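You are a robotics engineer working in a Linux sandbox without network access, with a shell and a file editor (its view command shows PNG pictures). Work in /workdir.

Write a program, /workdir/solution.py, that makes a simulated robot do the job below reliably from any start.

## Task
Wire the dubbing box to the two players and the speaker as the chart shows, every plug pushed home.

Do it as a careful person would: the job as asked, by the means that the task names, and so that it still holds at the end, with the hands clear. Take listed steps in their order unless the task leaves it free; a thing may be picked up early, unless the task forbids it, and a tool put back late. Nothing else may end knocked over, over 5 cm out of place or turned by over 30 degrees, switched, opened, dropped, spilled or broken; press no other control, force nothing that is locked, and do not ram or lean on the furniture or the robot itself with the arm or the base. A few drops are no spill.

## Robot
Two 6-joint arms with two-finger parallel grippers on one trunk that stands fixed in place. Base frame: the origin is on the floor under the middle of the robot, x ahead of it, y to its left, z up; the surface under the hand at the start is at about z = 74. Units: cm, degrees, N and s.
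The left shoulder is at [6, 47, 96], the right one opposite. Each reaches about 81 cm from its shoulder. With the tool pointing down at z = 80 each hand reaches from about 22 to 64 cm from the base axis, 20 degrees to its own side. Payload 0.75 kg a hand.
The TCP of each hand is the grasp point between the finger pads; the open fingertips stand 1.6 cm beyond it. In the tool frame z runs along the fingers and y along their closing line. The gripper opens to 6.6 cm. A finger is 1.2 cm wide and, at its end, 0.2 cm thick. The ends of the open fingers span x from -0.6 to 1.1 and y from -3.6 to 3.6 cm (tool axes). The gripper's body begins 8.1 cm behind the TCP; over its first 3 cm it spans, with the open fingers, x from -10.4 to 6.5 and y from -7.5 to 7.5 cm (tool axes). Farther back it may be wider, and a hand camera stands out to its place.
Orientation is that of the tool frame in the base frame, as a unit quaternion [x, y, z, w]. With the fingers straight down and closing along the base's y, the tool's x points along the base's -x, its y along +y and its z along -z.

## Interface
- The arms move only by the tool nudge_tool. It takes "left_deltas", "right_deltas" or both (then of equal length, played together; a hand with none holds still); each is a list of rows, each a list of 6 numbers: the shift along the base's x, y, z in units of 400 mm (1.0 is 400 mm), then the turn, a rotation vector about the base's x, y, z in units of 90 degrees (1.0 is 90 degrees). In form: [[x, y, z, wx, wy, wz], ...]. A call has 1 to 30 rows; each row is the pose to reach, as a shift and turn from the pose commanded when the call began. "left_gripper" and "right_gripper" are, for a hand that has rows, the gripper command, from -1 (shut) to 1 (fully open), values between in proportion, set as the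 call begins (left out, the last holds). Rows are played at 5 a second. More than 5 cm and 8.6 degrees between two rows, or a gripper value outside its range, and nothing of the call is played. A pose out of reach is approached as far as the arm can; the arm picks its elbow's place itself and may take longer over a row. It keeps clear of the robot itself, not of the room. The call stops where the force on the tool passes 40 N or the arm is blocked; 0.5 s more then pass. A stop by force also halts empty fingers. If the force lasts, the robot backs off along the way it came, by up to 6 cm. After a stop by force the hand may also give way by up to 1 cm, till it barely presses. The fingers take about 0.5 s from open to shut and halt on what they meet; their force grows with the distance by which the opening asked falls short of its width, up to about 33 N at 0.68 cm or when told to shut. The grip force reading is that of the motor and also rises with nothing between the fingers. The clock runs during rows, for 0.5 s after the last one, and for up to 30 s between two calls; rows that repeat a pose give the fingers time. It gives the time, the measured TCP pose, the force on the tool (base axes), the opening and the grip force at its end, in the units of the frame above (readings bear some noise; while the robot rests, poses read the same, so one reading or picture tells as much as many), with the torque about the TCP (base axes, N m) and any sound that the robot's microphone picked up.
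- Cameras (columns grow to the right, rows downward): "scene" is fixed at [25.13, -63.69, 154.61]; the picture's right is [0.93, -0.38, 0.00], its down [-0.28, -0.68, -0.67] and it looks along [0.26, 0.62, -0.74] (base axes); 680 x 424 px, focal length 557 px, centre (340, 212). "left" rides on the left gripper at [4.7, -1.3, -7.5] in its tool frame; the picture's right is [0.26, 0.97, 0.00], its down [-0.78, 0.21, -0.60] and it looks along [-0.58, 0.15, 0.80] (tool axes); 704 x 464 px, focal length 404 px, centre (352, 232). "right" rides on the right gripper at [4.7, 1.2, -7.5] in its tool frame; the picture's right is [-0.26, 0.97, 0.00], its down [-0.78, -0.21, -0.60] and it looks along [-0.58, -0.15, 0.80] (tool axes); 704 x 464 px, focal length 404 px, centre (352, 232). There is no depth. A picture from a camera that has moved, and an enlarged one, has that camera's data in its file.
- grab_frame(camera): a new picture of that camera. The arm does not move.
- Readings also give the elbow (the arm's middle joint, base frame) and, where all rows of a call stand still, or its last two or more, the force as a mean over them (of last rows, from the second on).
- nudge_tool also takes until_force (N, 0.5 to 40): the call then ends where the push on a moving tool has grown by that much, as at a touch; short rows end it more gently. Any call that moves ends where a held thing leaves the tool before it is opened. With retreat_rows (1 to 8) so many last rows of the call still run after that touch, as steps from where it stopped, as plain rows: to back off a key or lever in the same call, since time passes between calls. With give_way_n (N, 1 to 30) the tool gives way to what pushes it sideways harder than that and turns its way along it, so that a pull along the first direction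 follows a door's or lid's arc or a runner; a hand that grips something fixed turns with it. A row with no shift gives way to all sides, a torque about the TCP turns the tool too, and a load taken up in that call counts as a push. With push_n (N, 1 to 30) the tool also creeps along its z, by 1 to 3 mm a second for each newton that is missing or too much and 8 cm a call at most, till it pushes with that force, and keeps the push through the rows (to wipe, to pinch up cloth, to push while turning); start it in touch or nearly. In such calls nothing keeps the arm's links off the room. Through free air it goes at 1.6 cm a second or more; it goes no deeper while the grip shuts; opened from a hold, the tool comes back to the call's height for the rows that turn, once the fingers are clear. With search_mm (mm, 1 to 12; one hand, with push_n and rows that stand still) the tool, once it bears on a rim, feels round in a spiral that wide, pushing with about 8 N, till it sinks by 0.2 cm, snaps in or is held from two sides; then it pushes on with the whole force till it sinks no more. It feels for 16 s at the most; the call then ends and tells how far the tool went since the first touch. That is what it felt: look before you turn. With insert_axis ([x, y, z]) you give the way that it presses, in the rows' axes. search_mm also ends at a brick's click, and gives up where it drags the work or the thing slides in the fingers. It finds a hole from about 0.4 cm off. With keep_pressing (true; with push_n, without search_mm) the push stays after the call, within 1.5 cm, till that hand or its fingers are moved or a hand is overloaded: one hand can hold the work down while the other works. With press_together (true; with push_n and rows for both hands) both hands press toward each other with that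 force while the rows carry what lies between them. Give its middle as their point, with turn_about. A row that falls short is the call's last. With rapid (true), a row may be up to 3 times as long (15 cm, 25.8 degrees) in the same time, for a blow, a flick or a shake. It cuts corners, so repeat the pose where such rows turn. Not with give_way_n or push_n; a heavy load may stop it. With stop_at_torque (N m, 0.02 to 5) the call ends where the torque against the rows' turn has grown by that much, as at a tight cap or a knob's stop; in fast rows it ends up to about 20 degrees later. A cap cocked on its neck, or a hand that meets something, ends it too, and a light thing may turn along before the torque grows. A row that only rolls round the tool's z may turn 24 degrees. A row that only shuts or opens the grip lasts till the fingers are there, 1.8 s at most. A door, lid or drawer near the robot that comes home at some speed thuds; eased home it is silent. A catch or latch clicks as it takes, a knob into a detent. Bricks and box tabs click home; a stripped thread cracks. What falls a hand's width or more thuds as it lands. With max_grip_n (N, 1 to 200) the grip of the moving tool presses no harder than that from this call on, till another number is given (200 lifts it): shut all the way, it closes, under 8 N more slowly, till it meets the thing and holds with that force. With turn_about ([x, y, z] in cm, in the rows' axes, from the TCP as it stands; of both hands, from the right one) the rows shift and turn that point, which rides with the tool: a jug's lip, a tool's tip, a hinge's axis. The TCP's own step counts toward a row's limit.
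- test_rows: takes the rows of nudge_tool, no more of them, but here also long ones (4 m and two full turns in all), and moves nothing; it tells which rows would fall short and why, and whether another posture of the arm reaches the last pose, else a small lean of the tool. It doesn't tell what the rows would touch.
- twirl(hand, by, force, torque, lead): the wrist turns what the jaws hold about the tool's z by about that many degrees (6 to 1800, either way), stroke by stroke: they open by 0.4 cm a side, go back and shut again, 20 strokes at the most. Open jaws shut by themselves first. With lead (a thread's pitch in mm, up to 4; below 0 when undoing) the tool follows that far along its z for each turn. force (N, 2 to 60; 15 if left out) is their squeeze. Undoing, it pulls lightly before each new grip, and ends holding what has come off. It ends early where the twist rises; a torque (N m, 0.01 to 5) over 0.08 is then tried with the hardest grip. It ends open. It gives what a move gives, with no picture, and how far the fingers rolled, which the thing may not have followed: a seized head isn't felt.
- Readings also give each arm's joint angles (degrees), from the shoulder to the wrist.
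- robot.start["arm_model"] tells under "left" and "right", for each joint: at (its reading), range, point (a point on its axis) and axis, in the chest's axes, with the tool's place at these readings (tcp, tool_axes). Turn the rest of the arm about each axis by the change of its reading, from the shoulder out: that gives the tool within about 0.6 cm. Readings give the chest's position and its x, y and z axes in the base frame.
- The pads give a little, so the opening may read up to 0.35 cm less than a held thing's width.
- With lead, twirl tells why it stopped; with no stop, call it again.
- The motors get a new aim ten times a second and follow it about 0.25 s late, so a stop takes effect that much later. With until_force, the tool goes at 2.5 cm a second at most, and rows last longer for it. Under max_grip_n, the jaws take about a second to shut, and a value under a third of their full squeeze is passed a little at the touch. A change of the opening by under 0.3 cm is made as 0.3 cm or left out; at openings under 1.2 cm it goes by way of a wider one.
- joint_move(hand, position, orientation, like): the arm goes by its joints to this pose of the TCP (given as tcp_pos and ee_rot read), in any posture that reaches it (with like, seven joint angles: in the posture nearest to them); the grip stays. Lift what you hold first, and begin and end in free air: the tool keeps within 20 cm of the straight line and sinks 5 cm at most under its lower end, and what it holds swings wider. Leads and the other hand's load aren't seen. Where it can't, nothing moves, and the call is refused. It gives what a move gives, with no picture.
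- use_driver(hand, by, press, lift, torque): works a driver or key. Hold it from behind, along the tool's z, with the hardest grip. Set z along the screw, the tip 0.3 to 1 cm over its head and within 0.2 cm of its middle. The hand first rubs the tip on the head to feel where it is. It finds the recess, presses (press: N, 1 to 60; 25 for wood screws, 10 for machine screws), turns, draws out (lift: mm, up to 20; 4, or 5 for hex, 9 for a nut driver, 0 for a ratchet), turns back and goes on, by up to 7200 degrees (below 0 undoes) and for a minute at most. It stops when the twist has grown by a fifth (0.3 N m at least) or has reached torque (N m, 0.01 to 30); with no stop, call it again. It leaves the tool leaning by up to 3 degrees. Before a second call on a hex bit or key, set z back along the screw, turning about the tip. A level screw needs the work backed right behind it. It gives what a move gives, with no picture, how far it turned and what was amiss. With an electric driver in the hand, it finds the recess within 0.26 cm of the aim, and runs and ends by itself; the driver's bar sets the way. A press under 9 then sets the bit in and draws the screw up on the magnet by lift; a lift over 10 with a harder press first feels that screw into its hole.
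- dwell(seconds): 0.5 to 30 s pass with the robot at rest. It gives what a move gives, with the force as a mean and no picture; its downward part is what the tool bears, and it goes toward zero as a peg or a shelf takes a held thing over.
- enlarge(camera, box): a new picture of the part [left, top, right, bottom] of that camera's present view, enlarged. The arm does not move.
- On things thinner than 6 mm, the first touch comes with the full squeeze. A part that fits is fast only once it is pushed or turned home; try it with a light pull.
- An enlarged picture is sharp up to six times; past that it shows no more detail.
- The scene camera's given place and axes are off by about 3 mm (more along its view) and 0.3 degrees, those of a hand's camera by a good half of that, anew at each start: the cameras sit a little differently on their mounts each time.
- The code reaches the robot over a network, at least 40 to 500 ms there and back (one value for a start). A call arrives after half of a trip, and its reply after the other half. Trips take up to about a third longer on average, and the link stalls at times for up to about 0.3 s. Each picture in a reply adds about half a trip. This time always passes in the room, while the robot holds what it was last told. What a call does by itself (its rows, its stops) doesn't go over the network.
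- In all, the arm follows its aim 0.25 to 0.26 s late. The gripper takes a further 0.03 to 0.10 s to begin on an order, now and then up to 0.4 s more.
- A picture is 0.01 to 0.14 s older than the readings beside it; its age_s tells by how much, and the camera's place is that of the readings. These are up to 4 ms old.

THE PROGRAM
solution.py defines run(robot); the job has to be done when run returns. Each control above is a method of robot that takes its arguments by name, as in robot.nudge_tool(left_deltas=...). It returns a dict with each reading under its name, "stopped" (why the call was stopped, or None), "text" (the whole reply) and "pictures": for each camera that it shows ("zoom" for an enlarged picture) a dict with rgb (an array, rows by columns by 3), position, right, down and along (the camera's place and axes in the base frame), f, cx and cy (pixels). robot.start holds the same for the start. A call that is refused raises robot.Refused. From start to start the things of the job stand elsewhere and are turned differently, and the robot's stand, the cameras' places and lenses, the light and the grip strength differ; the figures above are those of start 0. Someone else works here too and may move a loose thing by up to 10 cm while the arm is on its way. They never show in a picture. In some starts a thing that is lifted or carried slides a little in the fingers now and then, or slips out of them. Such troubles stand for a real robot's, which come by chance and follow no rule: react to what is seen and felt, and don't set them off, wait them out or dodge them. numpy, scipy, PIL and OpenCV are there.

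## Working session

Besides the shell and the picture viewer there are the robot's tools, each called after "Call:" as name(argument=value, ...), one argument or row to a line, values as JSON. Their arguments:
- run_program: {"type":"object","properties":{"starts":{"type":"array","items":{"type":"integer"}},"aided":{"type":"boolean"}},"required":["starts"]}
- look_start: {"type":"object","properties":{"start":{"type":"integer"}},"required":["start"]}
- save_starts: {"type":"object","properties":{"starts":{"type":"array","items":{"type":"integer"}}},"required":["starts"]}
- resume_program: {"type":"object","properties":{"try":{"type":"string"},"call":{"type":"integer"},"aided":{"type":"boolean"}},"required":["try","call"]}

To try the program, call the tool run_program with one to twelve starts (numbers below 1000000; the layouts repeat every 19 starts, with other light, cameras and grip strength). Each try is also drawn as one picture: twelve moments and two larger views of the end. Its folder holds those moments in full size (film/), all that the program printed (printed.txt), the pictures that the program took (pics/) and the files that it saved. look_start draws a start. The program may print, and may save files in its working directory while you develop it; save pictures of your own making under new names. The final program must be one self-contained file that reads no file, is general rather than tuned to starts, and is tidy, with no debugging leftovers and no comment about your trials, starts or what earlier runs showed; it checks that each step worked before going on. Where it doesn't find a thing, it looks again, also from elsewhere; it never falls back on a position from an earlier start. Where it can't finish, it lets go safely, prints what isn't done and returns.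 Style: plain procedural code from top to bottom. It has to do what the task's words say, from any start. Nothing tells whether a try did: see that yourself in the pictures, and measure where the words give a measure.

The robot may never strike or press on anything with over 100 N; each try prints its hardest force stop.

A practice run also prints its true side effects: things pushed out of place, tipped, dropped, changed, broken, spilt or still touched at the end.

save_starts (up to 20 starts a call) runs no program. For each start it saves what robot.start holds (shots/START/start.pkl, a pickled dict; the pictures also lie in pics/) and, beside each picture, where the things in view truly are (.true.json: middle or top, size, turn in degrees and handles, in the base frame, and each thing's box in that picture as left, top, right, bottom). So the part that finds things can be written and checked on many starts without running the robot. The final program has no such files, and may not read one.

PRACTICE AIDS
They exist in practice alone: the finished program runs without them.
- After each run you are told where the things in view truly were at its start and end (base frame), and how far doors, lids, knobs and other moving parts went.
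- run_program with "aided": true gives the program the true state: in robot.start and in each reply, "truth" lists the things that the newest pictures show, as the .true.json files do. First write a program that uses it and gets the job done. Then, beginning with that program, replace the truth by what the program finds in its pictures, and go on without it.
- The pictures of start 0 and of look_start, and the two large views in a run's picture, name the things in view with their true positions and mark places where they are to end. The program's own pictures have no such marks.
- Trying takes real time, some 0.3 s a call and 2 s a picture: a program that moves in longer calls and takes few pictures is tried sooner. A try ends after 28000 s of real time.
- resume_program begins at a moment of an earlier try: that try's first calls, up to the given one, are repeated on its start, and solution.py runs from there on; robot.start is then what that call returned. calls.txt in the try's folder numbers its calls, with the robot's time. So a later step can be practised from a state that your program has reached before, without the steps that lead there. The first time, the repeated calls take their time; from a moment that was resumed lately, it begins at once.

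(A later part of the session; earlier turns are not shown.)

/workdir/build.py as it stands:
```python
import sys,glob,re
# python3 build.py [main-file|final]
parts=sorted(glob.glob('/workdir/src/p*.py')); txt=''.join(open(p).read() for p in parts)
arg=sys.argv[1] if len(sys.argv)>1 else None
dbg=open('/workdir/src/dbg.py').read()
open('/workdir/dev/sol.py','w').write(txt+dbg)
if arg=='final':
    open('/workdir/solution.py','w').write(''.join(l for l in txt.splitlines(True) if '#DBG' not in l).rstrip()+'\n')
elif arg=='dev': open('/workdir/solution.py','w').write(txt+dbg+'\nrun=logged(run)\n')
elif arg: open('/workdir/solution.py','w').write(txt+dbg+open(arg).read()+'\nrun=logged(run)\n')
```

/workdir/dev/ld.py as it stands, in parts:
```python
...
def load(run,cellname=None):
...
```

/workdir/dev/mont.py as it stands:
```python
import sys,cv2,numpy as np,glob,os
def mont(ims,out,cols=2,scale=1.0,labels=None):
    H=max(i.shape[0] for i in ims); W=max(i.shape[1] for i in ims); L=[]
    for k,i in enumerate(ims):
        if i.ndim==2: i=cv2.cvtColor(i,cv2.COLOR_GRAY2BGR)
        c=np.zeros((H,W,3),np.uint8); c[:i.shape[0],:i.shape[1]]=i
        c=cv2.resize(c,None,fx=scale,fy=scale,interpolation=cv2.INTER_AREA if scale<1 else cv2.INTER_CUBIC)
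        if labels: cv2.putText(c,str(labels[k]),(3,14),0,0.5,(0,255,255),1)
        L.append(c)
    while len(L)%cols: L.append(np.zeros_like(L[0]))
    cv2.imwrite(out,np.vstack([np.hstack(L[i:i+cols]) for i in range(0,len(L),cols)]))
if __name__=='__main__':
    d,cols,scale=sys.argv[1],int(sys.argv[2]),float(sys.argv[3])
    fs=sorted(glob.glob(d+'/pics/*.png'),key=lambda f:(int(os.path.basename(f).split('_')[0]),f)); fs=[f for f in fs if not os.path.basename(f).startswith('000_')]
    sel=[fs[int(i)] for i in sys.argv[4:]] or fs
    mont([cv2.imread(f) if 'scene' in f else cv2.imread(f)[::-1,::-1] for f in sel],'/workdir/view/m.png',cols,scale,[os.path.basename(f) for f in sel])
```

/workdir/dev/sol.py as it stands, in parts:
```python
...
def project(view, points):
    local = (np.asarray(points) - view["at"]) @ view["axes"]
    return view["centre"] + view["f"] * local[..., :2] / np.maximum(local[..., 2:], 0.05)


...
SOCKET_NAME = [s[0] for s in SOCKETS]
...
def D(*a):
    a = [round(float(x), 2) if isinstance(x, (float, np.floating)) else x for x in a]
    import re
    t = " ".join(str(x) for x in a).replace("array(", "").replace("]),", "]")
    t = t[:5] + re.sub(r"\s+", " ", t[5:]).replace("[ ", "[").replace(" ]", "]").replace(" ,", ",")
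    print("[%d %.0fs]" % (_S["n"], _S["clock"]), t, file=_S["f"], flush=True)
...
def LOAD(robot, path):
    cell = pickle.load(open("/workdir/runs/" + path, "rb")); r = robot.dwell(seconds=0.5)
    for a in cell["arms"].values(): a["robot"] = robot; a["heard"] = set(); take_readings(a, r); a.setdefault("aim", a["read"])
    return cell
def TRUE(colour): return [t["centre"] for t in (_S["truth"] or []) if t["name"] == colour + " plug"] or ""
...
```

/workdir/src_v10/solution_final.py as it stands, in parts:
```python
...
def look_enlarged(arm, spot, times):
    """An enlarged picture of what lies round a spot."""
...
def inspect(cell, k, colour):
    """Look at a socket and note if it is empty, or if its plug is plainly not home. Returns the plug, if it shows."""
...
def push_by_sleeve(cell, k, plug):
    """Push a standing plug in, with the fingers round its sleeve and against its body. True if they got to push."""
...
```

```bash
cd /workdir && cat > dev/gaps.py <<'E'
import glob,re,sys
import numpy as np
rows=[]
for f in sorted(glob.glob('runs/02[47]_*/dbg.txt')+glob.glob('runs/03[079]_*/dbg.txt')):
    for l in open(f):
        m=re.search(r'\[(\d+) .*inspect (\S+ \S+) (True|False) empty .* gap (\S+) match (\S+) rim (\S+)',l)
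        if m: rows.append((f.split('/')[1],int(m[1]),m[2],m[3]=='True',float(m[4]),float(m[5]),float(m[6])))
t=[r for r in rows if r[3]]
print(len(rows),len(t))
g=np.array([r[4] for r in t if min(r[5],r[6])>0.8])
print(len(g),np.percentile(g,[1,5,25,50,75,95,99]))
print(np.histogram(g,np.arange(-0.2,0.42,0.04)))
for r in t:
    if r[4]>0.065 : print(r)
E
python3 dev/gaps.py | head -70
```

```text
818 679
669 [-0.07   -0.05   -0.02   -0.02    0.03    0.08    0.1096]
(array([  0,   0,   3, 158, 319, 117,  57,   8,   7,   0,   0,   0,   0,
         0,   0]), array([-2.00000000e-01, -1.60000000e-01, -1.20000000e-01, -8.00000000e-02,
       -4.00000000e-02,  2.77555756e-17,  4.00000000e-02,  8.00000000e-02,
        1.20000000e-01,  1.60000000e-01,  2.00000000e-01,  2.40000000e-01,
        2.80000000e-01,  3.20000000e-01,  3.60000000e-01,  4.00000000e-01]))
('024_start190', 764, 'video LEFT', True, 0.2, 0.81, 0.72)
('024_start191', 802, 'port 2', True, 0.08, 1.0, 0.99)
('024_start191', 816, 'video RIGHT', True, 0.08, 1.0, 0.93)
('024_start192', 999, 'port 5', True, 0.1, 1.0, 0.99)
('024_start192', 1003, 'video VIDEO', True, 0.08, 1.0, 0.91)
('024_start192', 1238, 'port 5', True, 0.13, 1.0, 0.99)
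('024_start192', 1242, 'video VIDEO', True, 0.08, 1.0, 0.9)
('024_start192', 1416, 'port 5', True, 0.1, 1.0, 0.99)
('024_start192', 1420, 'video VIDEO', True, 0.08, 1.0, 0.9)
('024_start192', 1632, 'port 5', True, 0.1, 1.0, 0.99)
('024_start192', 1636, 'video VIDEO', True, 0.08, 1.0, 0.9)
('024_start192', 1862, 'port 5', True, 0.1, 1.0, 0.99)
('024_start192', 1866, 'video VIDEO', True, 0.08, 1.0, 0.9)
('024_start192', 1990, 'port 5', True, 0.1, 1.0, 0.99)
('024_start192', 1994, 'video VIDEO', True, 0.08, 1.0, 0.91)
('024_start198', 682, 'speaker INPUT', True, 0.08, 1.0, 0.96)
('024_start198', 763, 'speaker INPUT', True, 0.08, 1.0, 0.96)
('024_start198', 843, 'speaker INPUT', True, 0.08, 1.0, 0.97)
('024_start198', 924, 'speaker INPUT', True, 0.08, 1.0, 0.96)
('024_start198', 1004, 'speaker INPUT', True, 0.08, 1.0, 0.96)
('024_start198', 1085, 'speaker INPUT', True, 0.08, 1.0, 0.97)
('024_start199', 662, 'port 5', True, 0.13, 1.0, 0.99)
('024_start201', 801, 'port 4', True, 0.08, 1.0, 0.99)
('027_start212', 659, 'video VIDEO', True, 0.08, 0.96, 0.93)
('027_start219', 723, 'video LEFT', True, 0.15, 1.0, 0.89)
('027_start219', 725, 'video RIGHT', True, 0.13, 1.0, 0.89)
('027_start220', 636, 'port 2', True, 0.08, 1.0, 0.99)
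('027_start226', 630, 'video VIDEO', True, 0.08, 1.0, 0.91)
('037_start2586', 1740, 'port 1', True, 0.15, 1.0, 0.99)
('037_start2586', 1754, 'video RIGHT', True, 0.08, 1.0, 0.91)
('037_start2586', 1905, 'port 1', True, 0.15, 1.0, 0.99)
('037_start2586', 1919, 'video RIGHT', True, 0.08, 1.0, 0.91)
('037_start2624', 810, 'port 1', True, 0.08, 1.0, 0.99)
('037_start2624', 814, 'port 3', True, 0.08, 1.0, 0.98)
('037_start2624', 818, 'port 5', True, 0.1, 1.0, 0.98)
('037_start2643', 760, 'speaker INPUT', True, 0.08, 1.0, 0.97)
('039_start244', 848, 'port 1', True, 0.9, 0.65, 0.31)
('039_start244', 852, 'port 3', True, 0.08, 1.0, 0.99)
('039_start244', 856, 'port 5', True, 1.23, 0.35, 0.89)
('039_start244', 1001, 'speaker INPUT', True, 0.13, 1.0, 0.99)
('039_start244', 1013, 'port 3', True, 0.1, 1.0, 0.99)
('039_start246', 748, 'port 4', True, 0.1, 1.0, 0.99)
('039_start248', 873, 'video LEFT', True, 0.08, 1.0, 0.9)
('039_start250', 668, 'port 1', True, 0.08, 1.0, 0.99)
('039_start2586', 752, 'port 4', True, 0.08, 1.0, 0.99)
('039_start2586', 754, 'port 5', True, 0.08, 1.0, 0.99)
```

```bash
cd /workdir && ls runs/039_start246 | grep -v "^cell_"; ls runs | head -5; ls runs/045_start267 | head; cat dev/endcheck.py | head -40
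```

```text
calls.txt
dbg.txt
film
film.png
log.pkl
pics
printed.txt
solution.py
002_start0
003_start0
003_start6
003_start8
004_start1
calls.txt
cell_survey.pkl
film
film.png
pics
printed.txt
solution.py
import sys, glob, os, cv2, numpy as np
run=sys.argv[1]; starts=sys.argv[2:]
rows=[]
for s in starts:
    P=sorted(glob.glob(f'runs/{run}_start{s}/pics/*.png'), key=lambda p:int(os.path.basename(p).split('_')[0]))
    tiles=[]
    for p in (P[-12],P[-10],P[-8],P[-5],P[-2],P[-1]):
        im=cv2.imread(p); h,w=im.shape[:2]
        t=im[h//2-130:h//2+70, w//2-160:w//2+160].copy()
        cv2.putText(t,f'{s} {os.path.basename(p)[:-4]}',(3,14),0,0.45,(0,255,255),1)
        tiles.append(t)
    rows.append(np.hstack(tiles))
cv2.imwrite('view/end.png',np.vstack(rows))
```

```bash
cd /workdir && grep -n "def find_standing" -A48 src/p4_plugs.py
```

```text
277:def find_standing(cell, view, k, colour, asides=(0, 0.5, -0.5)):
278-    """The plug that stands in a socket, with the gap between its body and the collar. It is sought so far aside."""
279-    view["light collar"] = SOCKET_SHADE[k] > 0      # a white plug's front doesn't show against it
280-    signal, grey = colour_signal(view, colour)
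281-    axes, home = socket_axes(cell, k), seated_middle(cell, k)
282-
283-    def prior(middle, axis):
284-        return np.r_[(middle - home)[2] / 0.25, axis @ axes[:, 1:] / [0.15, 0.06]]
285-
286-    plug = best_fit([(view, signal)], colour, prior, [(home + axes @ [into, aside, 0], axes[:, 0])
287-                                                      for aside in asides for into in (0, -0.6, 0.6, -1.2, 1.3)])
288-    gaps = np.arange(-0.3, 1.5, 0.025)
289-    eye = (view["at"] - plug["middle"]) @ axes
290-    angles = np.arctan2(eye[2], eye[1]) + np.linspace(-1.4, 1.4, 41)
291-    spokes = np.stack([np.cos(angles), np.sin(angles)], 1) @ axes[:, 1:].T
292-    centres = plug["middle"] + (BODY_FRONT + gaps)[:, None, None] * plug["axis"]
293-    inner, outer = (sample(grey, project(view, centres + (COLLAR_RADIUS + d) * spokes)) for d in (-0.06, 0.06))
294-    rim = np.tanh(SOCKET_SHADE[k] * np.log((inner + 8) / (outer + 8)) / 0.35).mean(1)
295-    deeper = 0.1 * (view["light collar"] and colour != "white")     # a light collar's rim reads so much deeper than its face
296-    return dict(plug, gap=gaps[np.argmax(ndimage.gaussian_filter1d(rim, 1.5))] - deeper, rim=rim.max())
297-
298-
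299-def measure_held(arm):
300-    """Look at the plug in the fingers and note how it sits there. Returns the picture, or None if the plug is not there."""
301-    held = arm["held"]
302-    p, axes = tool_pose(arm)
303-    view = look_enlarged(arm, p + axes @ held["middle"], 1.7)
304-    p, axes = view["tool"]
305-    sights = [(view, colour_signal(view, held["colour"])[0])]
306-
307-    def prior(middle, axis):
308-        axis = axis @ axes * np.sign(axis @ axes @ held["axis"])
309-        return np.r_[((middle - p) @ axes - held["middle"] * [1, 0, 1]) / [0.6, 0.2, 0.4],
310-                     (axis - held["axis"] * [1, 0, 1]) / [0.25, 0.02, 0.25]]
311-
312-    guesses = [(p + axes @ (held["middle"] + slide * held["axis"]), axes @ about(1, tilt) @ held["axis"])
313-               for slide in (0, 0.6, -0.6) for tilt in (0, 0.25, -0.25)]
314-    best = best_fit(sights, held["colour"], prior, guesses + [reversed_plug(*guesses[0])])
315-    if best["match"] > 0.5:
316-        arm["held"] = dict(held, middle=(best["middle"] - p) @ axes, axis=best["axis"] @ axes, match=best["match"])
317-    D("  held", arm["held"]["middle"], "lean", np.degrees(lean_of(arm["held"])), "skew", arm["held"]["axis"][1], "match", best["match"], "open", arm["opening"])  #DBG
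318-    return view if best["match"] > 0.6 else None
319-
320-
321-def caught_cord(cell, view, held):
322-    """Whether a cord hangs at the fingertips beside the held plug; there it shows thicker than it would on the table."""
323-    p, axes = view["tool"]
324-    pixels = np.dstack(np.indices(view["rgb"].shape[:2])[::-1])
325-
```

```bash
cd /workdir && cat dev/ld.py dev/fl.py | head -70
```

```text
from sol import *
from mont import mont
import glob
class Rb: pass
def load(run,cellname=None):
    d=glob.glob('/workdir/runs/'+run)[0]
    st,log=pickle.load(open(d+'/log.pkl','rb'))
    cs=sorted(glob.glob(d+'/cell_*.pkl'),key=lambda f:int(f.split('_')[-1][:-4]))
    cell=pickle.load(open('/workdir/runs/'+cellname if cellname else cs[-1],'rb')); V={}; [a.setdefault('heard',set()) for a in cell['arms'].values()]
    for n,name,kw,e in log:
        if name=='keep': continue
        if 'left_tcp_pos' in e or 'right_tcp_pos' in e:
            for a in cell['arms'].values():
                if a['hand']+'_tcp_pos' in e: take_readings(a,e)
        if e['pictures'] and kw['camera']!='scene':
            p=dict(list(e['pictures'].values())[0]); jpg=p['rgb']
            v=make_view(cell['arms'][kw['camera']],p); v['jpg']=jpg; v['truth']=e.get('truth'); v['n']=n; V[n]=Lazy(v); del V[n]['rgb']
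    return cell,V,log
class Lazy(dict):
    def __missing__(s,k):
        if k=='rgb': return np.ascontiguousarray(cv2.imdecode(s['jpg'],1)[:,:,::-1])
        raise KeyError(k)
import sys,json,os,glob; sys.path.insert(0,'/workdir/dev')
from sol import *
def fcell(run):
    cell=pickle.load(open(f'/workdir/runs/{run}/cell_survey.pkl','rb')); cell['run']=run; cell.update(tried=[],slips=0,snags=0); return cell
def fview(cell,n,hand=None,opening=5.0):
    p=glob.glob(f"/workdir/runs/{cell['run']}/pics/{n:03d}_*.png")[0]
    pic={k:np.array(v) if isinstance(v,list) else v for k,v in json.load(open(p[:-3]+'json')).items()}; pic['rgb']=np.ascontiguousarray(cv2.imread(p)[:,:,::-1])
    arm=cell['arms'][hand or p.split('_')[-1][:-4]]; arm['opening']=opening
    v=make_view(arm,pic); arm['read']=v['read']; return v
```

```bash
cd /workdir/dev && cat > t36.py <<'E'
from ld import *
tiles=[]
for run,n,k,col in [('037_start2586',1740,3,'red'),('027_start219',723,10,'blue'),('027_start219',725,11,'orange'),('024_start199',662,7,'blue'),('039_start244',1001,0,'green'),('039_start246',748,6,'orange'),('037_start2624',818,7,'blue'),('039_start250',668,3,'red')]:
    cell,V,log=load(run)
    k=SOCKET_NAME.index({3:'port 1',10:'video LEFT',11:'video RIGHT',7:'port 5',0:'speaker INPUT',6:'port 4'}[k])
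    v=V[n]; px=project(v,cell['sockets'][k]).astype(int)
    im=v['rgb'][max(px[1]-35,0):px[1]+55,max(px[0]-45,0):px[0]+45]
    t=cv2.resize(im,(360,360),interpolation=cv2.INTER_CUBIC)[:,:,::-1].copy()
    cv2.putText(t,f'{run} {n}',(3,14),0,0.5,(0,255,255),1); tiles.append(t)
cv2.imwrite('../view/m.png',np.vstack([np.hstack(tiles[:4]),np.hstack(tiles[4:])]))
E
python3 t36.py
```

```text
(no output)
```

View /workdir/view/m.png

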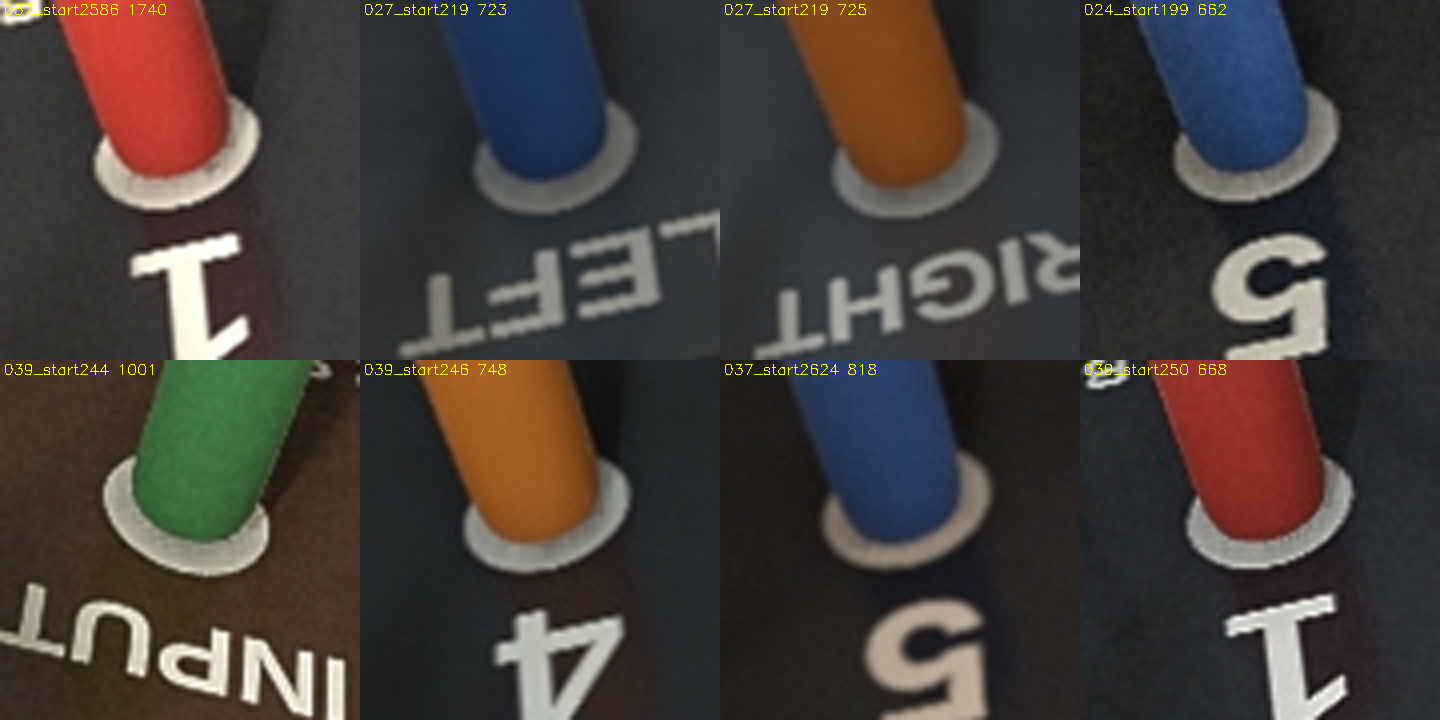

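```bash
cd /workdir && for p in "027_start219 blue.10" "027_start219 orange.11" "024_start199 blue.7" "039_start246 orange.6" "037_start2586 red.3"; do set -- $p; echo "== $p"; grep -B6 -m1 "HOME .* $2 " runs/$1/dbg.txt | cut -c1-150; done
```

```text
== 027_start219 blue.10
[443 757s]     push 8.0 [0.36 -0.03 -0.01] [-16.24 -2.45 5.3] 1.16 [0.11 -0.03] [-0. 0. 0.]
[444 758s]     push 11.0 [0.5 -0.05 0.01] [-15.03 -0.43 6.5] 1.16 [0.38 0.03] [-0. 0. 1.]
[445 760s]     push 14.0 [0.51 -0.07 0.01] [-23.98 -3.49 5.2] 1.16 [0.79 -0.06] [-1. 0. 1.]
[446 761s]     push 17.0 [0.61 -0.07 0.01] [-26.05 -2.78 4.8] 1.16 [1.33 -0.14] [-1. 0. 2.]
[447 762s]     push 20.0 [0.77 -0.07 -0.] [-26.52 -4.24 4.3] 1.16 [1.9 -0.23] [-1. 0. 2.]
[448 764s]    !! right ['heard: snap'] [51.17 -41.93 79.75]
[448 764s]   HOME right blue 10 0 True [1.37 0.11 -0.09]
== 027_start219 orange.11
[588 1026s]     push 5.0 [0.07 0. 0.02] [-13.27 -0.96 3.5] 1.16 [0. 0.] [0. 0. -0.]
[589 1027s]     push 8.0 [0.15 0.01 0.] [-14.05 -0.13 5.9] 1.16 [-0. -0.17] [0. 0. 0.]
[590 1029s]     push 11.0 [0.28 -0.01 0.] [-19.33 -0.64 6.2] 1.16 [-0.06 -0.2] [0. 0. 0.]
[591 1030s]     push 14.0 [0.32 -0.01 -0.04] [-25.19 -2.4 5.7] 1.16 [0.02 -0.22] [0. 0. 0.]
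[592 1031s]     push 17.0 [0.37 -0.02 -0.04] [-27.35 -1.8 5.8] 1.16 [0.1 0.07] [-0. 0. 1.]
[593 1033s]     push 20.0 [0.57 -0.04 0.01] [-25.58 -1.43 5.4] 1.16 [0.27 0.37] [-0. 0. 1.]
[594 1034s]   HOME right orange 11 0 False [1.27 0.06 -0.07]
== 024_start199 blue.7
[392 588s]     push 17.0 [0.37 -0.04 -0.23] [-32.07 -5.26 3.5] 1.18 [0.91 3.4] [-1. 0. 0.]
[393 590s]     push 20.0 [1.22 -0.03 0.23] [-23.28 -4.72 -1.1] 1.18 [1.27 4.] [-1. -1. 1.]
[394 591s]    !! right ['heard: snap'] [55.15 -34.77 79.02]
[394 591s]     push 20.0 [1.41 -0.02 0.19] [-27.47 -5.34 2.9] 1.18 [1.47 2.16] [-1. -2. 1.]
[395 592s]     push 20.0 [1.42 -0.02 0.18] [-33.07 -5.67 7.5] 1.18 [1.65 0.62] [-1. -2. 1.]
[397 594s]   UNIT 2 moved [0.26 -0. 0.] 0.0
[397 594s]   HOME right blue 7 0 True [1.96 -0. -0.06]
== 039_start246 orange.6
[546 863s]     push 5.0 [0.1 0.02 0.01] [-12. -3.11 4.5] 1.17 [0. 0.] [-0. 0. 0.]
[547 864s]     push 8.0 [0.14 0.02 0.01] [-15.7 -4.31 4.9] 1.17 [-0.19 -0.06] [-1. 0. 1.]
[548 866s]     push 11.0 [0.18 -0.04 0.02] [-22.5 -6.51 3.] 1.17 [-0.32 -0.12] [-1. 0. 1.]
[549 867s]     push 14.0 [0.25 -0.03 0.01] [-20.9 -4.61 3.8] 1.17 [0.02 -0.31] [-1. 0. 1.]
[550 868s]     push 17.0 [0.36 -0.03 0.] [-27. -7.71 3.1] 1.17 [0.28 -0.42] [-2. 0. 1.]
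[551 869s]     push 20.0 [0.58 -0.04 -0.01] [-29.4 -5.72 3.2] 1.17 [0.54 -0.43] [-2. 0. 2.]
[553 871s]   HOME right orange 6 0 False [1.17 0.04 0.03]
== 037_start2586 red.3
[139 222s]     push 5.0 [0.09 -0.02 0.01] [-15.5 -8.73 2.4] 1.16 [0. 0.] [-0. -0. 0.]
[140 223s]     push 8.0 [0.2 -0.02 -0.01] [-11.94 -3.17 1.1] 1.16 [0.17 -0.09] [-0. -0. 1.]
[141 224s]     push 11.0 [0.24 -0.01 -0.02] [-20.08 -6.78 2.3] 1.16 [0.36 -0.01] [-0. -0. 1.]
[142 226s]     push 14.0 [0.36 -0.05 -0.04] [-24.5 -9.33 1.2] 1.16 [0.45 0.14] [-1. -0. 2.]
[143 227s]     push 17.0 [0.52 0.01 -0.05] [-27.5 -8.7 1.2] 1.16 [0.85 0.45] [-1. -1. 2.]
[144 228s]     push 20.0 [0.56 0.03 -0.06] [-29.98 -7.07 0.6] 1.16 [0.74 0.81] [-1. -1. 3.]
[146 230s]   HOME right red 3 0 False [1.11 0.13 -0.]
```

```bash
cd /workdir && grep -A26 -m1 "HOME .* red 3 " runs/037_start2586/dbg.txt | cut -c1-170; ls runs/037_start2586 | grep cell_ | sort -t_ -k2 -n | head -5; grep -n "def LOAD" -A16 src/dbg.py
```

```text
[146 230s]   HOME right red 3 0 False [1.11 0.13 -0.]
[150 236s]   inspect port 1 False empty [6 7] gap 0.35 match 1.0 rim 0.99 [-0.19 -0.02 -0.16] [1. 0.02 -0.]
[152 238s]   above 0.38 1.0 0.99 0.0 0.0
[154 241s]   down [-0.11 -0.01 -0.23] 0.25 [-1.5 -2.8 3.2]
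[155 242s]   sleeve r [-0.11 -0. -0.22] 0.59 0.38
[156 243s]     push 9.0 [0.01 0.04 -0.04] [-12.48 -2.18 1.6] 0.59 [0. 0.] [-0. -0. 0.]
[157 245s]     push 12.0 [0.03 0.06 -0.07] [-14.33 -0.61 2.9] 0.59 [-0.32 0.32] [-0. -0. 1.]
[158 246s]     push 15.0 [0.05 0.07 -0.07] [-26.1 -8.22 1.5] 0.59 [-0.8 0.89] [-0. -0. 1.]
[159 247s]     push 18.0 [0.06 0.08 -0.06] [-24.17 -1.68 0.3] 0.59 [-1.37 1.45] [-1. -0. 1.]
[160 248s]     push 21.0 [0.08 0.08 -0.06] [-27.32 -3.17 0.2] 0.59 [-2. 1.95] [-1. -0. 2.]
[161 250s]     push 24.0 [0.12 0.09 -0.01] [-34.18 -4.64 -1.1] 0.6 [-2.64 2.44] [-1. -0. 3.]
[162 251s]     push 27.0 [0.17 0.11 -0.] [-37.04 -3.44 0.] 0.6 [-3.38 2.53] [-2. -0. 4.]
[163 252s]    !! right ['heard: snap', 'stopped in row 3 (right hand): the arm was blocked; the commanded pose is now the measured one'] [52.8 -13. 78.94]
[163 252s]    !! limp [-8.24 -0.19 -2.63 -3.75 -1.12 -0.05] [1.5 0.5 1.5] stopped in row 3 (right hand): the arm was blocked; the commanded pose is now the measured one
[163 252s]     push 30.0 [0.29 -0.01 0.05] [1.52 0.45 1.5] 0.62 [-4.28 2.55] [-3. -1. 5.]
[164 253s]   pressed True 0.62
[168 259s]  found red 1 [([37.1, -13.8, 74.3] 104, 1.0)] 
[170 263s]   close 0.0 [([37.14, -13.74, 74.52] 104, 1.0)] 
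[170 263s]  PLAN red right direct tape RIGHT [25. 0. 0.] 1.2
[170 263s]   clutter [0.23 0.24 0.22 0.25]
[172 266s]   pick refit [-0. -0.02 0.05] h 0.5 pitch -0.01 1.0 1.0
[174 269s]   down [-0.09 0.14 -0.45] 0.45 [-8.2 -8.8 15.5]
[177 272s]   held [-0.04 0.03 1.87] lean 23.72 skew 0.02 match 0.92 open 1.18
[177 272s]   stray [0. 0. 0. 0.08 0. 0.02]
[177 272s]   carry [38. -15. 85.] [42. -5. 87.] [50. -5. 81.]
[182 283s]   held [-0.01 0.04 1.83] lean 23.97 skew 0.02 match 0.92 open 1.18
[183 283s]   collar tape RIGHT [-0.1 0.04 -0.02] 1.0 roll 10.0 cost 0.34 [47. 64. 51. -16. 44. 59.]
cell_71.pkl
cell_87.pkl
cell_106.pkl
cell_166.pkl
cell_208.pkl
36:def LOAD(robot, path):
37-    cell = pickle.load(open("/workdir/runs/" + path, "rb")); r = robot.dwell(seconds=0.5)
38-    for a in cell["arms"].values(): a["robot"] = robot; a["heard"] = set(); take_readings(a, r); a.setdefault("aim", a["read"])
39-    return cell
40-def TRUE(colour): return [t["centre"] for t in (_S["truth"] or []) if t["name"] == colour + " plug"] or ""
41-def START(): 
42-    import os; return int(os.getcwd().split("start")[-1].split("_")[0])
43-
44-def _guard(fn):
45-    def g(cell, *a):
46-        try: return fn(cell, *a)
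47-        except Exception:
48-            print(traceback.format_exc(), file=_S["f"], flush=True)
49-            for arm in cell["arms"].values():
50-                if arm["held"]: let_go(arm)
51-    return g
52-wire_lead = _guard(wire_lead)
```

```bash
cd /workdir && cat > dev/e18.py <<'E'

def run(robot):
    cell = LOAD(robot, "037_start2586/cell_166.pkl")
    for arm in cell["arms"].values():
        arm.setdefault("trim", np.zeros(2)); arm.setdefault("bumps", 0); arm["aim"] = arm["read"]
    for _ in range(2):
        plug = inspect(cell, 3, "red"); D("TRUE", TRUE("red"))
        look_enlarged(cell["arms"]["right"], cell["sockets"][3], 5.0)
        push_by_sleeve(cell, 3, plug)
    plug = inspect(cell, 3, "red"); D("TRUE", TRUE("red"))
    look_enlarged(cell["arms"]["right"], cell["sockets"][3], 5.0)
    D("END", cell["plugged"])
E
python3 build.py dev/e18.py && sed -n 164,168p runs/037_start2586/calls.txt | cut -c1-100
```

```text
164 253.2 s nudge_tool
165 254.4 s nudge_tool
166 256.2 s nudge_tool
167 258.7 s nudge_tool
168 258.8 s grab_frame
```

Call:
resume_program(
  try="037_start2586",
  call=166,
  aided=true,
)

```text
start 2586: the program ran to its end; ended at 303 s after 40 calls; force stops 0; side effects: none; picture: runs/048_start2586/film.png
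truly, at the start (base frame, cm): green lead middle [32.1, -3.9, 74.4]; green plug middle [24.4, 16.2, 74.6], turned 17.0 degrees; green plug middle [28.2, 17.3, 74.6], turned 17.0 degrees; white lead middle [43.9, -33.5, 74.3]; white plug middle [41.5, -20.3, 74.6], turned 1.0 degrees; white plug middle [43.1, -19.4, 74.6], turned 11.0 degrees; red lead middle [51.4, -47.9, 74.6]; red plug middle [47.8, -39.2, 74.8], turned 26.0 degrees; red plug middle [51.6, -38.4, 74.6], turned 10.0 degrees; yellow lead middle [31.9, -44.1, 74.4]; yellow plug middle [33.8, -34.5, 74.8], turned -15.0 degrees; yellow plug middle [37.7, -36.4, 74.6], turned -27.0 degrees; blue lead middle [38.6, 10.8, 74.4]; blue plug middle [43.5, 24.3, 74.6], turned -29.0 degrees; blue plug middle [47.0, 22.4, 74.6], turned -29.0 degrees; orange lead middle [33.0, 7.9, 74.5]
truly, at the end (base frame, cm): green lead middle [32.1, -3.9, 74.4]; green plug middle [24.4, 16.2, 74.6], turned 17.0 degrees; green plug middle [28.2, 17.3, 74.7], turned 17.0 degrees; white lead middle [44.8, -33.4, 74.3]; white plug middle [41.5, -19.9, 74.7], turned 19.0 degrees; white plug middle [43.4, -20.1, 74.7], turned 14.0 degrees; red lead middle [45.4, -20.1, 75.4]; red plug middle [36.7, -14.1, 74.7], turned 15.0 degrees; red plug middle [55.0, -13.5, 78.2], turned -89.0 degrees; yellow lead middle [32.0, -44.1, 74.4]; yellow plug middle [33.9, -34.3, 74.9], turned -12.0 degrees; yellow plug middle [37.7, -36.4, 74.7], turned -27.0 degrees; blue lead middle [38.6, 10.8, 74.4]; blue plug middle [43.5, 24.3, 74.6], turned -29.0 degrees; blue plug middle [47.0, 22.4, 74.6], turned -29.0 degrees; orange lead middle [33.0, 7.9, 74.5]
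```

```bash
cd /workdir && cut -c1-170 runs/048_start2586/dbg.txt | head -50; ls runs/048_start2586/pics | tr '\n' ' '
```

```text
[3 259s]   inspect port 1 True empty [6 7] gap 0.13 match 1.0 rim 0.99 [0.08 -0.04 -0.17] [1. 0.02 -0.02]
[3 259s] TRUE [[36.7, -14.1, 74.7], [54.8, -13.5, 78.2]]
[6 261s]   above 0.13 1.0 0.98 0.0 0.0
[8 265s]   down [0.19 -0.1 0.01] -0.09 [-7.6 -6.6 2.7]
[9 266s]   sleeve r [0.23 -0.03 0.02] 0.5 0.13
[10 267s]     push 9.0 [0.01 0.05 -0.03] [-18.01 -6.77 1.1] 0.5 [0. 0.] [-0. -0. 0.]
[11 268s]     push 12.0 [0.07 0.07 -0.03] [-19.34 -4.33 2.1] 0.49 [-0.4 0.25] [-0. -0. 0.]
[12 270s]     push 15.0 [0.1 0.1 -0.1] [-24.6 -6.47 2.8] 0.5 [-0.95 0.49] [-1. -0. 1.]
[13 271s]     push 18.0 [0.19 0.08 -0.1] [-28.17 -5.36 2.2] 0.5 [-1.75 1.31] [-1. -0. 1.]
[14 272s]     push 21.0 [0.2 0.11 -0.11] [-29.84 -4.31 1.3] 0.5 [-2.4 2.13] [-1. -0. 2.]
[15 273s]     push 24.0 [0.23 0.14 -0.12] [-34.43 -3.78 1.5] 0.5 [-3.28 3.02] [-2. -0. 3.]
[16 275s]    !! right ['stopped in row 3 (right hand): the arm was blocked; the commanded pose is now the measured one'] [52.79 -12.99 78.52]
[16 275s]    !! limp [-7.64 -0.18 -2.61 -4.19 -1.27 0.62] [-5.1 -4.6 1.5] stopped in row 3 (right hand): the arm was blocked; the commanded pose is now the measured one
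[16 275s]     push 27.0 [0.21 0.03 -0.05] [-5.23 -4.45 1.5] 0.52 [-4.42 3.99] [-2. -1. 4.]
[17 276s]   pressed False 0.52
[21 280s]   inspect port 1 False empty [6 7] gap 0.03 match 1.0 rim 0.99 [0.14 -0.01 -0.16] [1. 0.01 -0.01]
[21 280s] TRUE [[36.7, -14.1, 74.7], [55.0, -13.5, 78.2]]
[24 283s]   above 0.03 1.0 0.99 0.0 0.0
[26 286s]   down [0.16 -0.1 0.] -0.07 [-7.1 -7.5 3.1]
[27 287s]   sleeve r [0.16 -0.02 -0.] 0.5 0.03
[28 288s]     push 9.0 [0.01 0.04 -0.02] [-18.4 -7.64 2.5] 0.5 [0. 0.] [-0. -0. 0.]
[29 290s]     push 12.0 [0.02 0.05 -0.03] [-16.17 -2.39 3.5] 0.5 [-0.34 0.17] [-0. -0. 0.]
[30 291s]     push 15.0 [0.04 0.07 -0.03] [-19.06 -2.12 1.7] 0.5 [-0.77 0.44] [-1. -0. 0.]
[31 292s]     push 18.0 [0.04 0.1 -0.04] [-26.13 -4.64 1.7] 0.5 [-1.29 0.7] [-1. -0. 1.]
[32 293s]     push 21.0 [0.06 0.14 -0.05] [-27.23 -1.01 3.] 0.5 [-2.09 1.05] [-1. -1. 1.]
[33 295s]     push 24.0 [0.09 0.15 -0.09] [-30.73 -0.92 3.6] 0.52 [-3.18 1.49] [-2. -1. 2.]
[34 296s]    !! right ['stopped in row 3 (right hand): the arm was blocked; the commanded pose is now the measured one'] [52.85 -12.96 78.49]
[34 296s]    !! limp [-7.81 -0.04 -2.41 -3.28 -1.18 -0.26] [-4.8 -4.9 1.8] stopped in row 3 (right hand): the arm was blocked; the commanded pose is now the measured one
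[34 296s]     push 27.0 [0.12 0.01 -0.05] [-4.92 -4.78 1.8] 0.55 [-4.4 2.18] [-3. -2. 3.]
[35 297s]   pressed False 0.55
[39 302s]   inspect port 1 False empty [6 7] gap 0.0 match 1.0 rim 0.99 [0.16 0.02 -0.16] [1. 0. -0.01]
[39 302s] TRUE [[36.7, -14.1, 74.7], [55.0, -13.5, 78.2]]
[40 302s] END {3: False}
202_right.json 202_right.png 203_zoom.json 203_zoom.png 205_right.json 205_right.png 221_right.json 221_right.png 222_zoom.json 222_zoom.png 224_right.json 224_right.png 240_right.json 240_right.png 241_zoom.json 241_zoom.png 
```

```bash
cd /workdir; for f in runs/02[47]_*/dbg.txt runs/03[079]_*/dbg.txt; do s=$(grep "UNIT 0 moved" $f | sed 's/.*moved //' | tr '\n' ' ' | cut -c1-130); [ -n "$s" ] && n=$(echo $f | sed 's/.*start//; s/\/.*//') && echo "$(echo $f | cut -d/ -f2) L$((n%19)) $s"; done
```

```text
024_start191 L1 [0.66 0.21 0.] 0.0 [0.04 0.78 -0.07] 0.0 
024_start194 L4 [0.81 0.04 0.] 0.0 [0.61 0.87 -0.13] 0.0 [1.45 -0.04 0.] 0.0 [1.23 -0.05 -0.14] 0.0 [0.21 -0. 0.] 0.0 [0.92 0.09 -0.12] 0.0 
024_start196 L6 [1.89 0.51 0.] 0.0 [0.27 1.2 -0.38] 0.0 [1.3 0.29 0.] 0.0 [0.74 0.58 -0.43] 0.0 
024_start200 L10 [0.12 0. 0.] 0.0 
024_start208 L18 [1.07 -0. 0.] 0.0 [0.4 0.75 -0.17] 0.0 
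027_start221 L12 [1.31 0.45 0.] 0.0 [0.09 1.06 -0.3] 0.0 
027_start227 L18 [0.88 0.01 0.] 0.0 [0.82 1.16 -0.16] 0.0 [0.65 -0.02 -0.] 0.0 [1.28 -0.96 -0.22] 0.0 
037_start2587 L3 [0.11 0.03 0.] 0.0 
037_start2605 L2 [1.08 1.3 0.] 0.0 [0.93 0.78 0.] 0.0 [1.32 0.23 -0.15] 0.0 
037_start2606 L3 [0.01 0. 0.] 0.0 
037_start2624 L2 [1.38 1.65 0.] 0.0 [0.86 0.16 0.] 0.0 [1.2 0.6 -0.15] 0.0 
037_start2643 L2 [1.01 1.26 0.] 0.0 [1.48 0.1 -0.13] 0.0 
039_start240 L12 [0.94 0.93 0.] 0.0 [0.01 0. 0.] 0.0 [1.35 0.95 -0.38] 0.0 
039_start246 L18 [0.86 0.85 0.] 0.0 
039_start248 L1 [0.39 0.12 0.] 0.0 
039_start249 L2 [1.62 1.7 0.] 0.0 [0.55 0.1 0.] 0.0 [1.4 0.54 -0.17] 0.0 
```

```bash
cd /workdir && awk '/PLAN green .*speaker/{p=1} p' runs/024_start194/dbg.txt | grep -v "hover\|trim" | head -75 | cut -c1-150
```

```text
[670 1075s]  PLAN green left direct speaker INPUT [31. 0. 0.] 1.52
[670 1075s]   clutter [0. 0. 0. 0.]
[672 1078s]   pick refit [0.02 -0.01 0.05] h 0.52 pitch -0.01 1.0 1.0
[674 1081s]   down [-0.23 -0.02 -0.17] 0.27 [-6.4 5.9 8.4]
[677 1084s]   held [0.08 0.11 1.55] lean 30.35 skew 0.0 match 0.92 open 1.15
[677 1084s]   stray [0. 0. 0. 0. 0.]
[677 1084s]   carry [36. 25. 130.] [34. 18. 130.] [49. 19. 81.]
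[682 1100s]   held [0.12 0.1 1.5] lean 27.6 skew 0.0 match 1.0 open 1.17
[683 1100s]   collar speaker INPUT [-0.32 -0.04 0.07] 0.98 roll 0.0 cost 0.65 [-39. 49. 83. 41. 31. -74.]
[689 1108s]     enter 0 [0.16 0.08 -0.02] [-7.14 5.18 2.2]
[690 1110s]     enter 1 [0.35 0.05 -0.09] [-8.82 5.66 2.]
[691 1111s]     enter 3 [0.54 0.05 -0.12] [-12.55 7.16 4.1]
[692 1112s]     enter 6 [0.64 0.05 -0.09] [-13.76 6.92 2.1]
[693 1114s]     push 5.0 [0.15 0.01 -0.01] [-10.68 4.56 3.4] 1.17 [0. 0.] [0. 0. -0.]
[694 1115s]     push 8.0 [0.23 0.03 -0.01] [-16.5 6.26 3.7] 1.17 [-0.1 0.08] [1. 0. -1.]
[695 1116s]     push 11.0 [0.34 0.06 -0.02] [-20.83 7.79 5.4] 1.17 [-0.32 0.17] [1. 0. -1.]
[696 1118s]     push 14.0 [0.5 0.01 -0.] [-22.81 8.19 3.4] 1.17 [-0.8 0.33] [2. 0. -2.]
[697 1119s]     push 17.0 [0.8 -0.01 -0.02] [-22.15 5.35 2.7] 1.17 [-0.9 0.34] [2. 0. -3.]
[698 1121s]     push 17.0 [1.83 0.86 -0.05] [-16.14 5.54 -3.3] 1.17 [-0.8 0.52] [2. -0. -3.]
[699 1122s]   UNIT 0 moved [0.81 0.04 0.] 0.0
[699 1122s]   HOME left green 0 0 False [2.51 0.78 -0.12]
[703 1127s]   inspect speaker INPUT False empty [] gap 0.48 match 1.0 rim 0.97 [0.18 0.95 -0.13] [1. -0.07 0.]
[703 1127s]   UNIT 0 moved [0.61 0.87 -0.13] 0.0
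[705 1130s]   above 0.6 1.0 0.97 5.0 0.65
[708 1134s]   down [0.08 0.19 0.1] -0.11 [1.1 -1.2 3.3]
[709 1136s]   sleeve l [0.15 0.05 0.07] 0.53 0.6
[711 1137s]     push 9.0 [0.02 -0. -0.04] [-18.03 4.95 4.3] 0.53 [0. 0.] [0. 0. -0.]
[712 1139s]     push 12.0 [0.34 0.02 0.04] [-17.11 3.97 2.8] 0.53 [0.01 0.32] [0. 0. -1.]
[713 1140s]     push 12.0 [0.54 0.02 0.03] [-18.9 3.63 3.7] 0.53 [-0.13 0.01] [0. 0. -1.]
[714 1142s]     push 15.0 [1.08 0.3 0.09] [-17.01 4.27 1.] 0.53 [-0.31 -0.22] [1. 0. -1.]
[715 1143s]     push 15.0 [1.55 0.39 0.09] [-13.21 4.17 2.2] 0.53 [-2.74 -0.91] [1. -0. -2.]
[716 1144s]     push 15.0 [1.85 0.3 0.05] [-18.15 5.84 2.7] 0.53 [-3. -1.59] [1. -0. -2.]
[717 1145s]     push 15.0 [2.18 0.16 0.05] [-19.17 6.52 4.] 0.53 [-3. -2.02] [1. -0. -3.]
[718 1147s]     push 15.0 [2.47 0.02 -0.02] [-19.05 5.62 4.6] 0.55 [-3. -2.45] [0. -0. -3.]
[719 1148s]     push 15.0 [2.76 -0.11 -0.05] [-17.64 5.36 4.7] 0.55 [-3. -2.3] [0. -1. -4.]
[720 1149s]   UNIT 0 moved [1.45 -0.04 0.] 0.0
[721 1149s]   pressed False 0.55
[725 1155s]   inspect speaker INPUT False empty [] gap 0.45 match 1.0 rim 0.97 [0.78 -0.02 -0.16] [1. -0.06 0.01]
[725 1155s]   UNIT 0 moved [1.23 -0.05 -0.14] 0.0
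[727 1158s]   above 0.65 1.0 0.97 5.0 0.65
[730 1162s]   down [0.05 0.19 0.05] -0.06 [1.3 -1.5 2.9]
[731 1164s]   sleeve l [0.08 0.02 0.05] 0.55 0.65
[733 1165s]     push 9.0 [0.02 0.01 -0.04] [-16.35 4.41 3.9] 0.55 [0. 0.] [0. 0. -0.]
[734 1167s]     push 12.0 [0.23 0.06 0.05] [-16.03 2.01 3.3] 0.55 [-0.08 0.32] [0. -0. -1.]
[735 1168s]     push 15.0 [0.51 0.19 0.08] [-18.24 3.38 2.5] 0.55 [-0.6 -0.07] [1. -1. -2.]
[736 1169s]     push 15.0 [0.86 0.21 0.09] [-17.15 4. 1.7] 0.55 [-2.11 -0.7] [0. -1. -2.]
[737 1171s]     push 15.0 [1.01 0.15 0.1] [-17.26 4.6 2.4] 0.55 [-3. -1.39] [0. -1. -2.]
[738 1172s]     push 18.0 [1.12 0.04 0.1] [-22.69 7.03 3.2] 0.55 [-3.6 -2.16] [0. -1. -3.]
[739 1173s]     push 21.0 [1.16 -0.12 0.01] [-22.96 4.53 5.5] 0.57 [-3.9 -2.92] [0. -1. -3.]
[740 1174s]     push 24.0 [1.24 -0.15 -0.05] [-24.36 4.71 5.2] 0.6 [-2.92 -2.97] [0. -1. -4.]
[741 1176s]    !! left ['heard: snap'] [57.02 20.79 78.46]
[741 1176s]     push 27.0 [1.56 -0.05 0.02] [-28.86 4.46 4.4] 0.57 [-1.72 -2.54] [1. -2. -5.]
[742 1177s]     push 27.0 [1.59 -0.02 -0.05] [-32.78 6.61 6.8] 0.6 [-1.36 -2.74] [1. -2. -5.]
[744 1179s]   UNIT 0 moved [0.21 -0. 0.] 0.0
[745 1179s]   pressed True 0.6
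[749 1186s]  found green 1 [([31.3, 27.2, 74.3] 64, 1.0)] 
[751 1190s]   close 0.0 [([31.17, 26.99, 74.43] 64, 1.0)] 
[751 1190s]  PLAN green left for right port 3 [25. 0. 0.] 3.04
[751 1190s]   clutter [0. 0. 0. 0.]
[753 1192s]   pick refit [0.01 -0.04 0.08] h 0.55 pitch -0.02 1.0 1.0
[755 1196s]   down [-0.07 -0.02 -0.17] 0.19 [-5.8 2.7 11.9]
[758 1199s]   held [-0.1 0.09 1.49] lean 23.24 skew -0.01 match 1.0 open 1.15
[758 1199s]   stray [0. 0. 0. 0. 0.05]
[758 1199s]   lay at [36.17 -10. -60. 0.] cost 2.14
[758 1199s]   carry [31. 26. 128.] [33. 4. 127.] [36. -9. 79.]
[765 1223s]    off [0.18 -0.74 1.89]
[768 1227s]  found green 1 [([35.8, -10.3, 74.3] -65, 1.0)] 
[770 1231s]   close 0.0 [([35.61, -10.24, 74.52] -63, 1.0)] 
[770 1231s]  PLAN green right direct port 3 [25. 0. 0.] 1.19
[770 1231s]   clutter [0. 0. 0. 0.]
[772 1233s]   pick refit [0.01 0.09 0.18] h 0.74 pitch -0.17 1.0 1.0
[774 1236s]   down [-0.1 -0.07 -0.01] 0.03 [0.5 -0.5 3.2]
[777 1240s]   held [-0.12 -0.07 1.25] lean 23.52 skew -0.01 match 1.0 open 1.17
[777 1240s]   stray [0. 0. 0. 0. 0.]
[777 1240s]   carry [35. -9. 121.] [39. -16. 118.] [54. -15. 80.]
```

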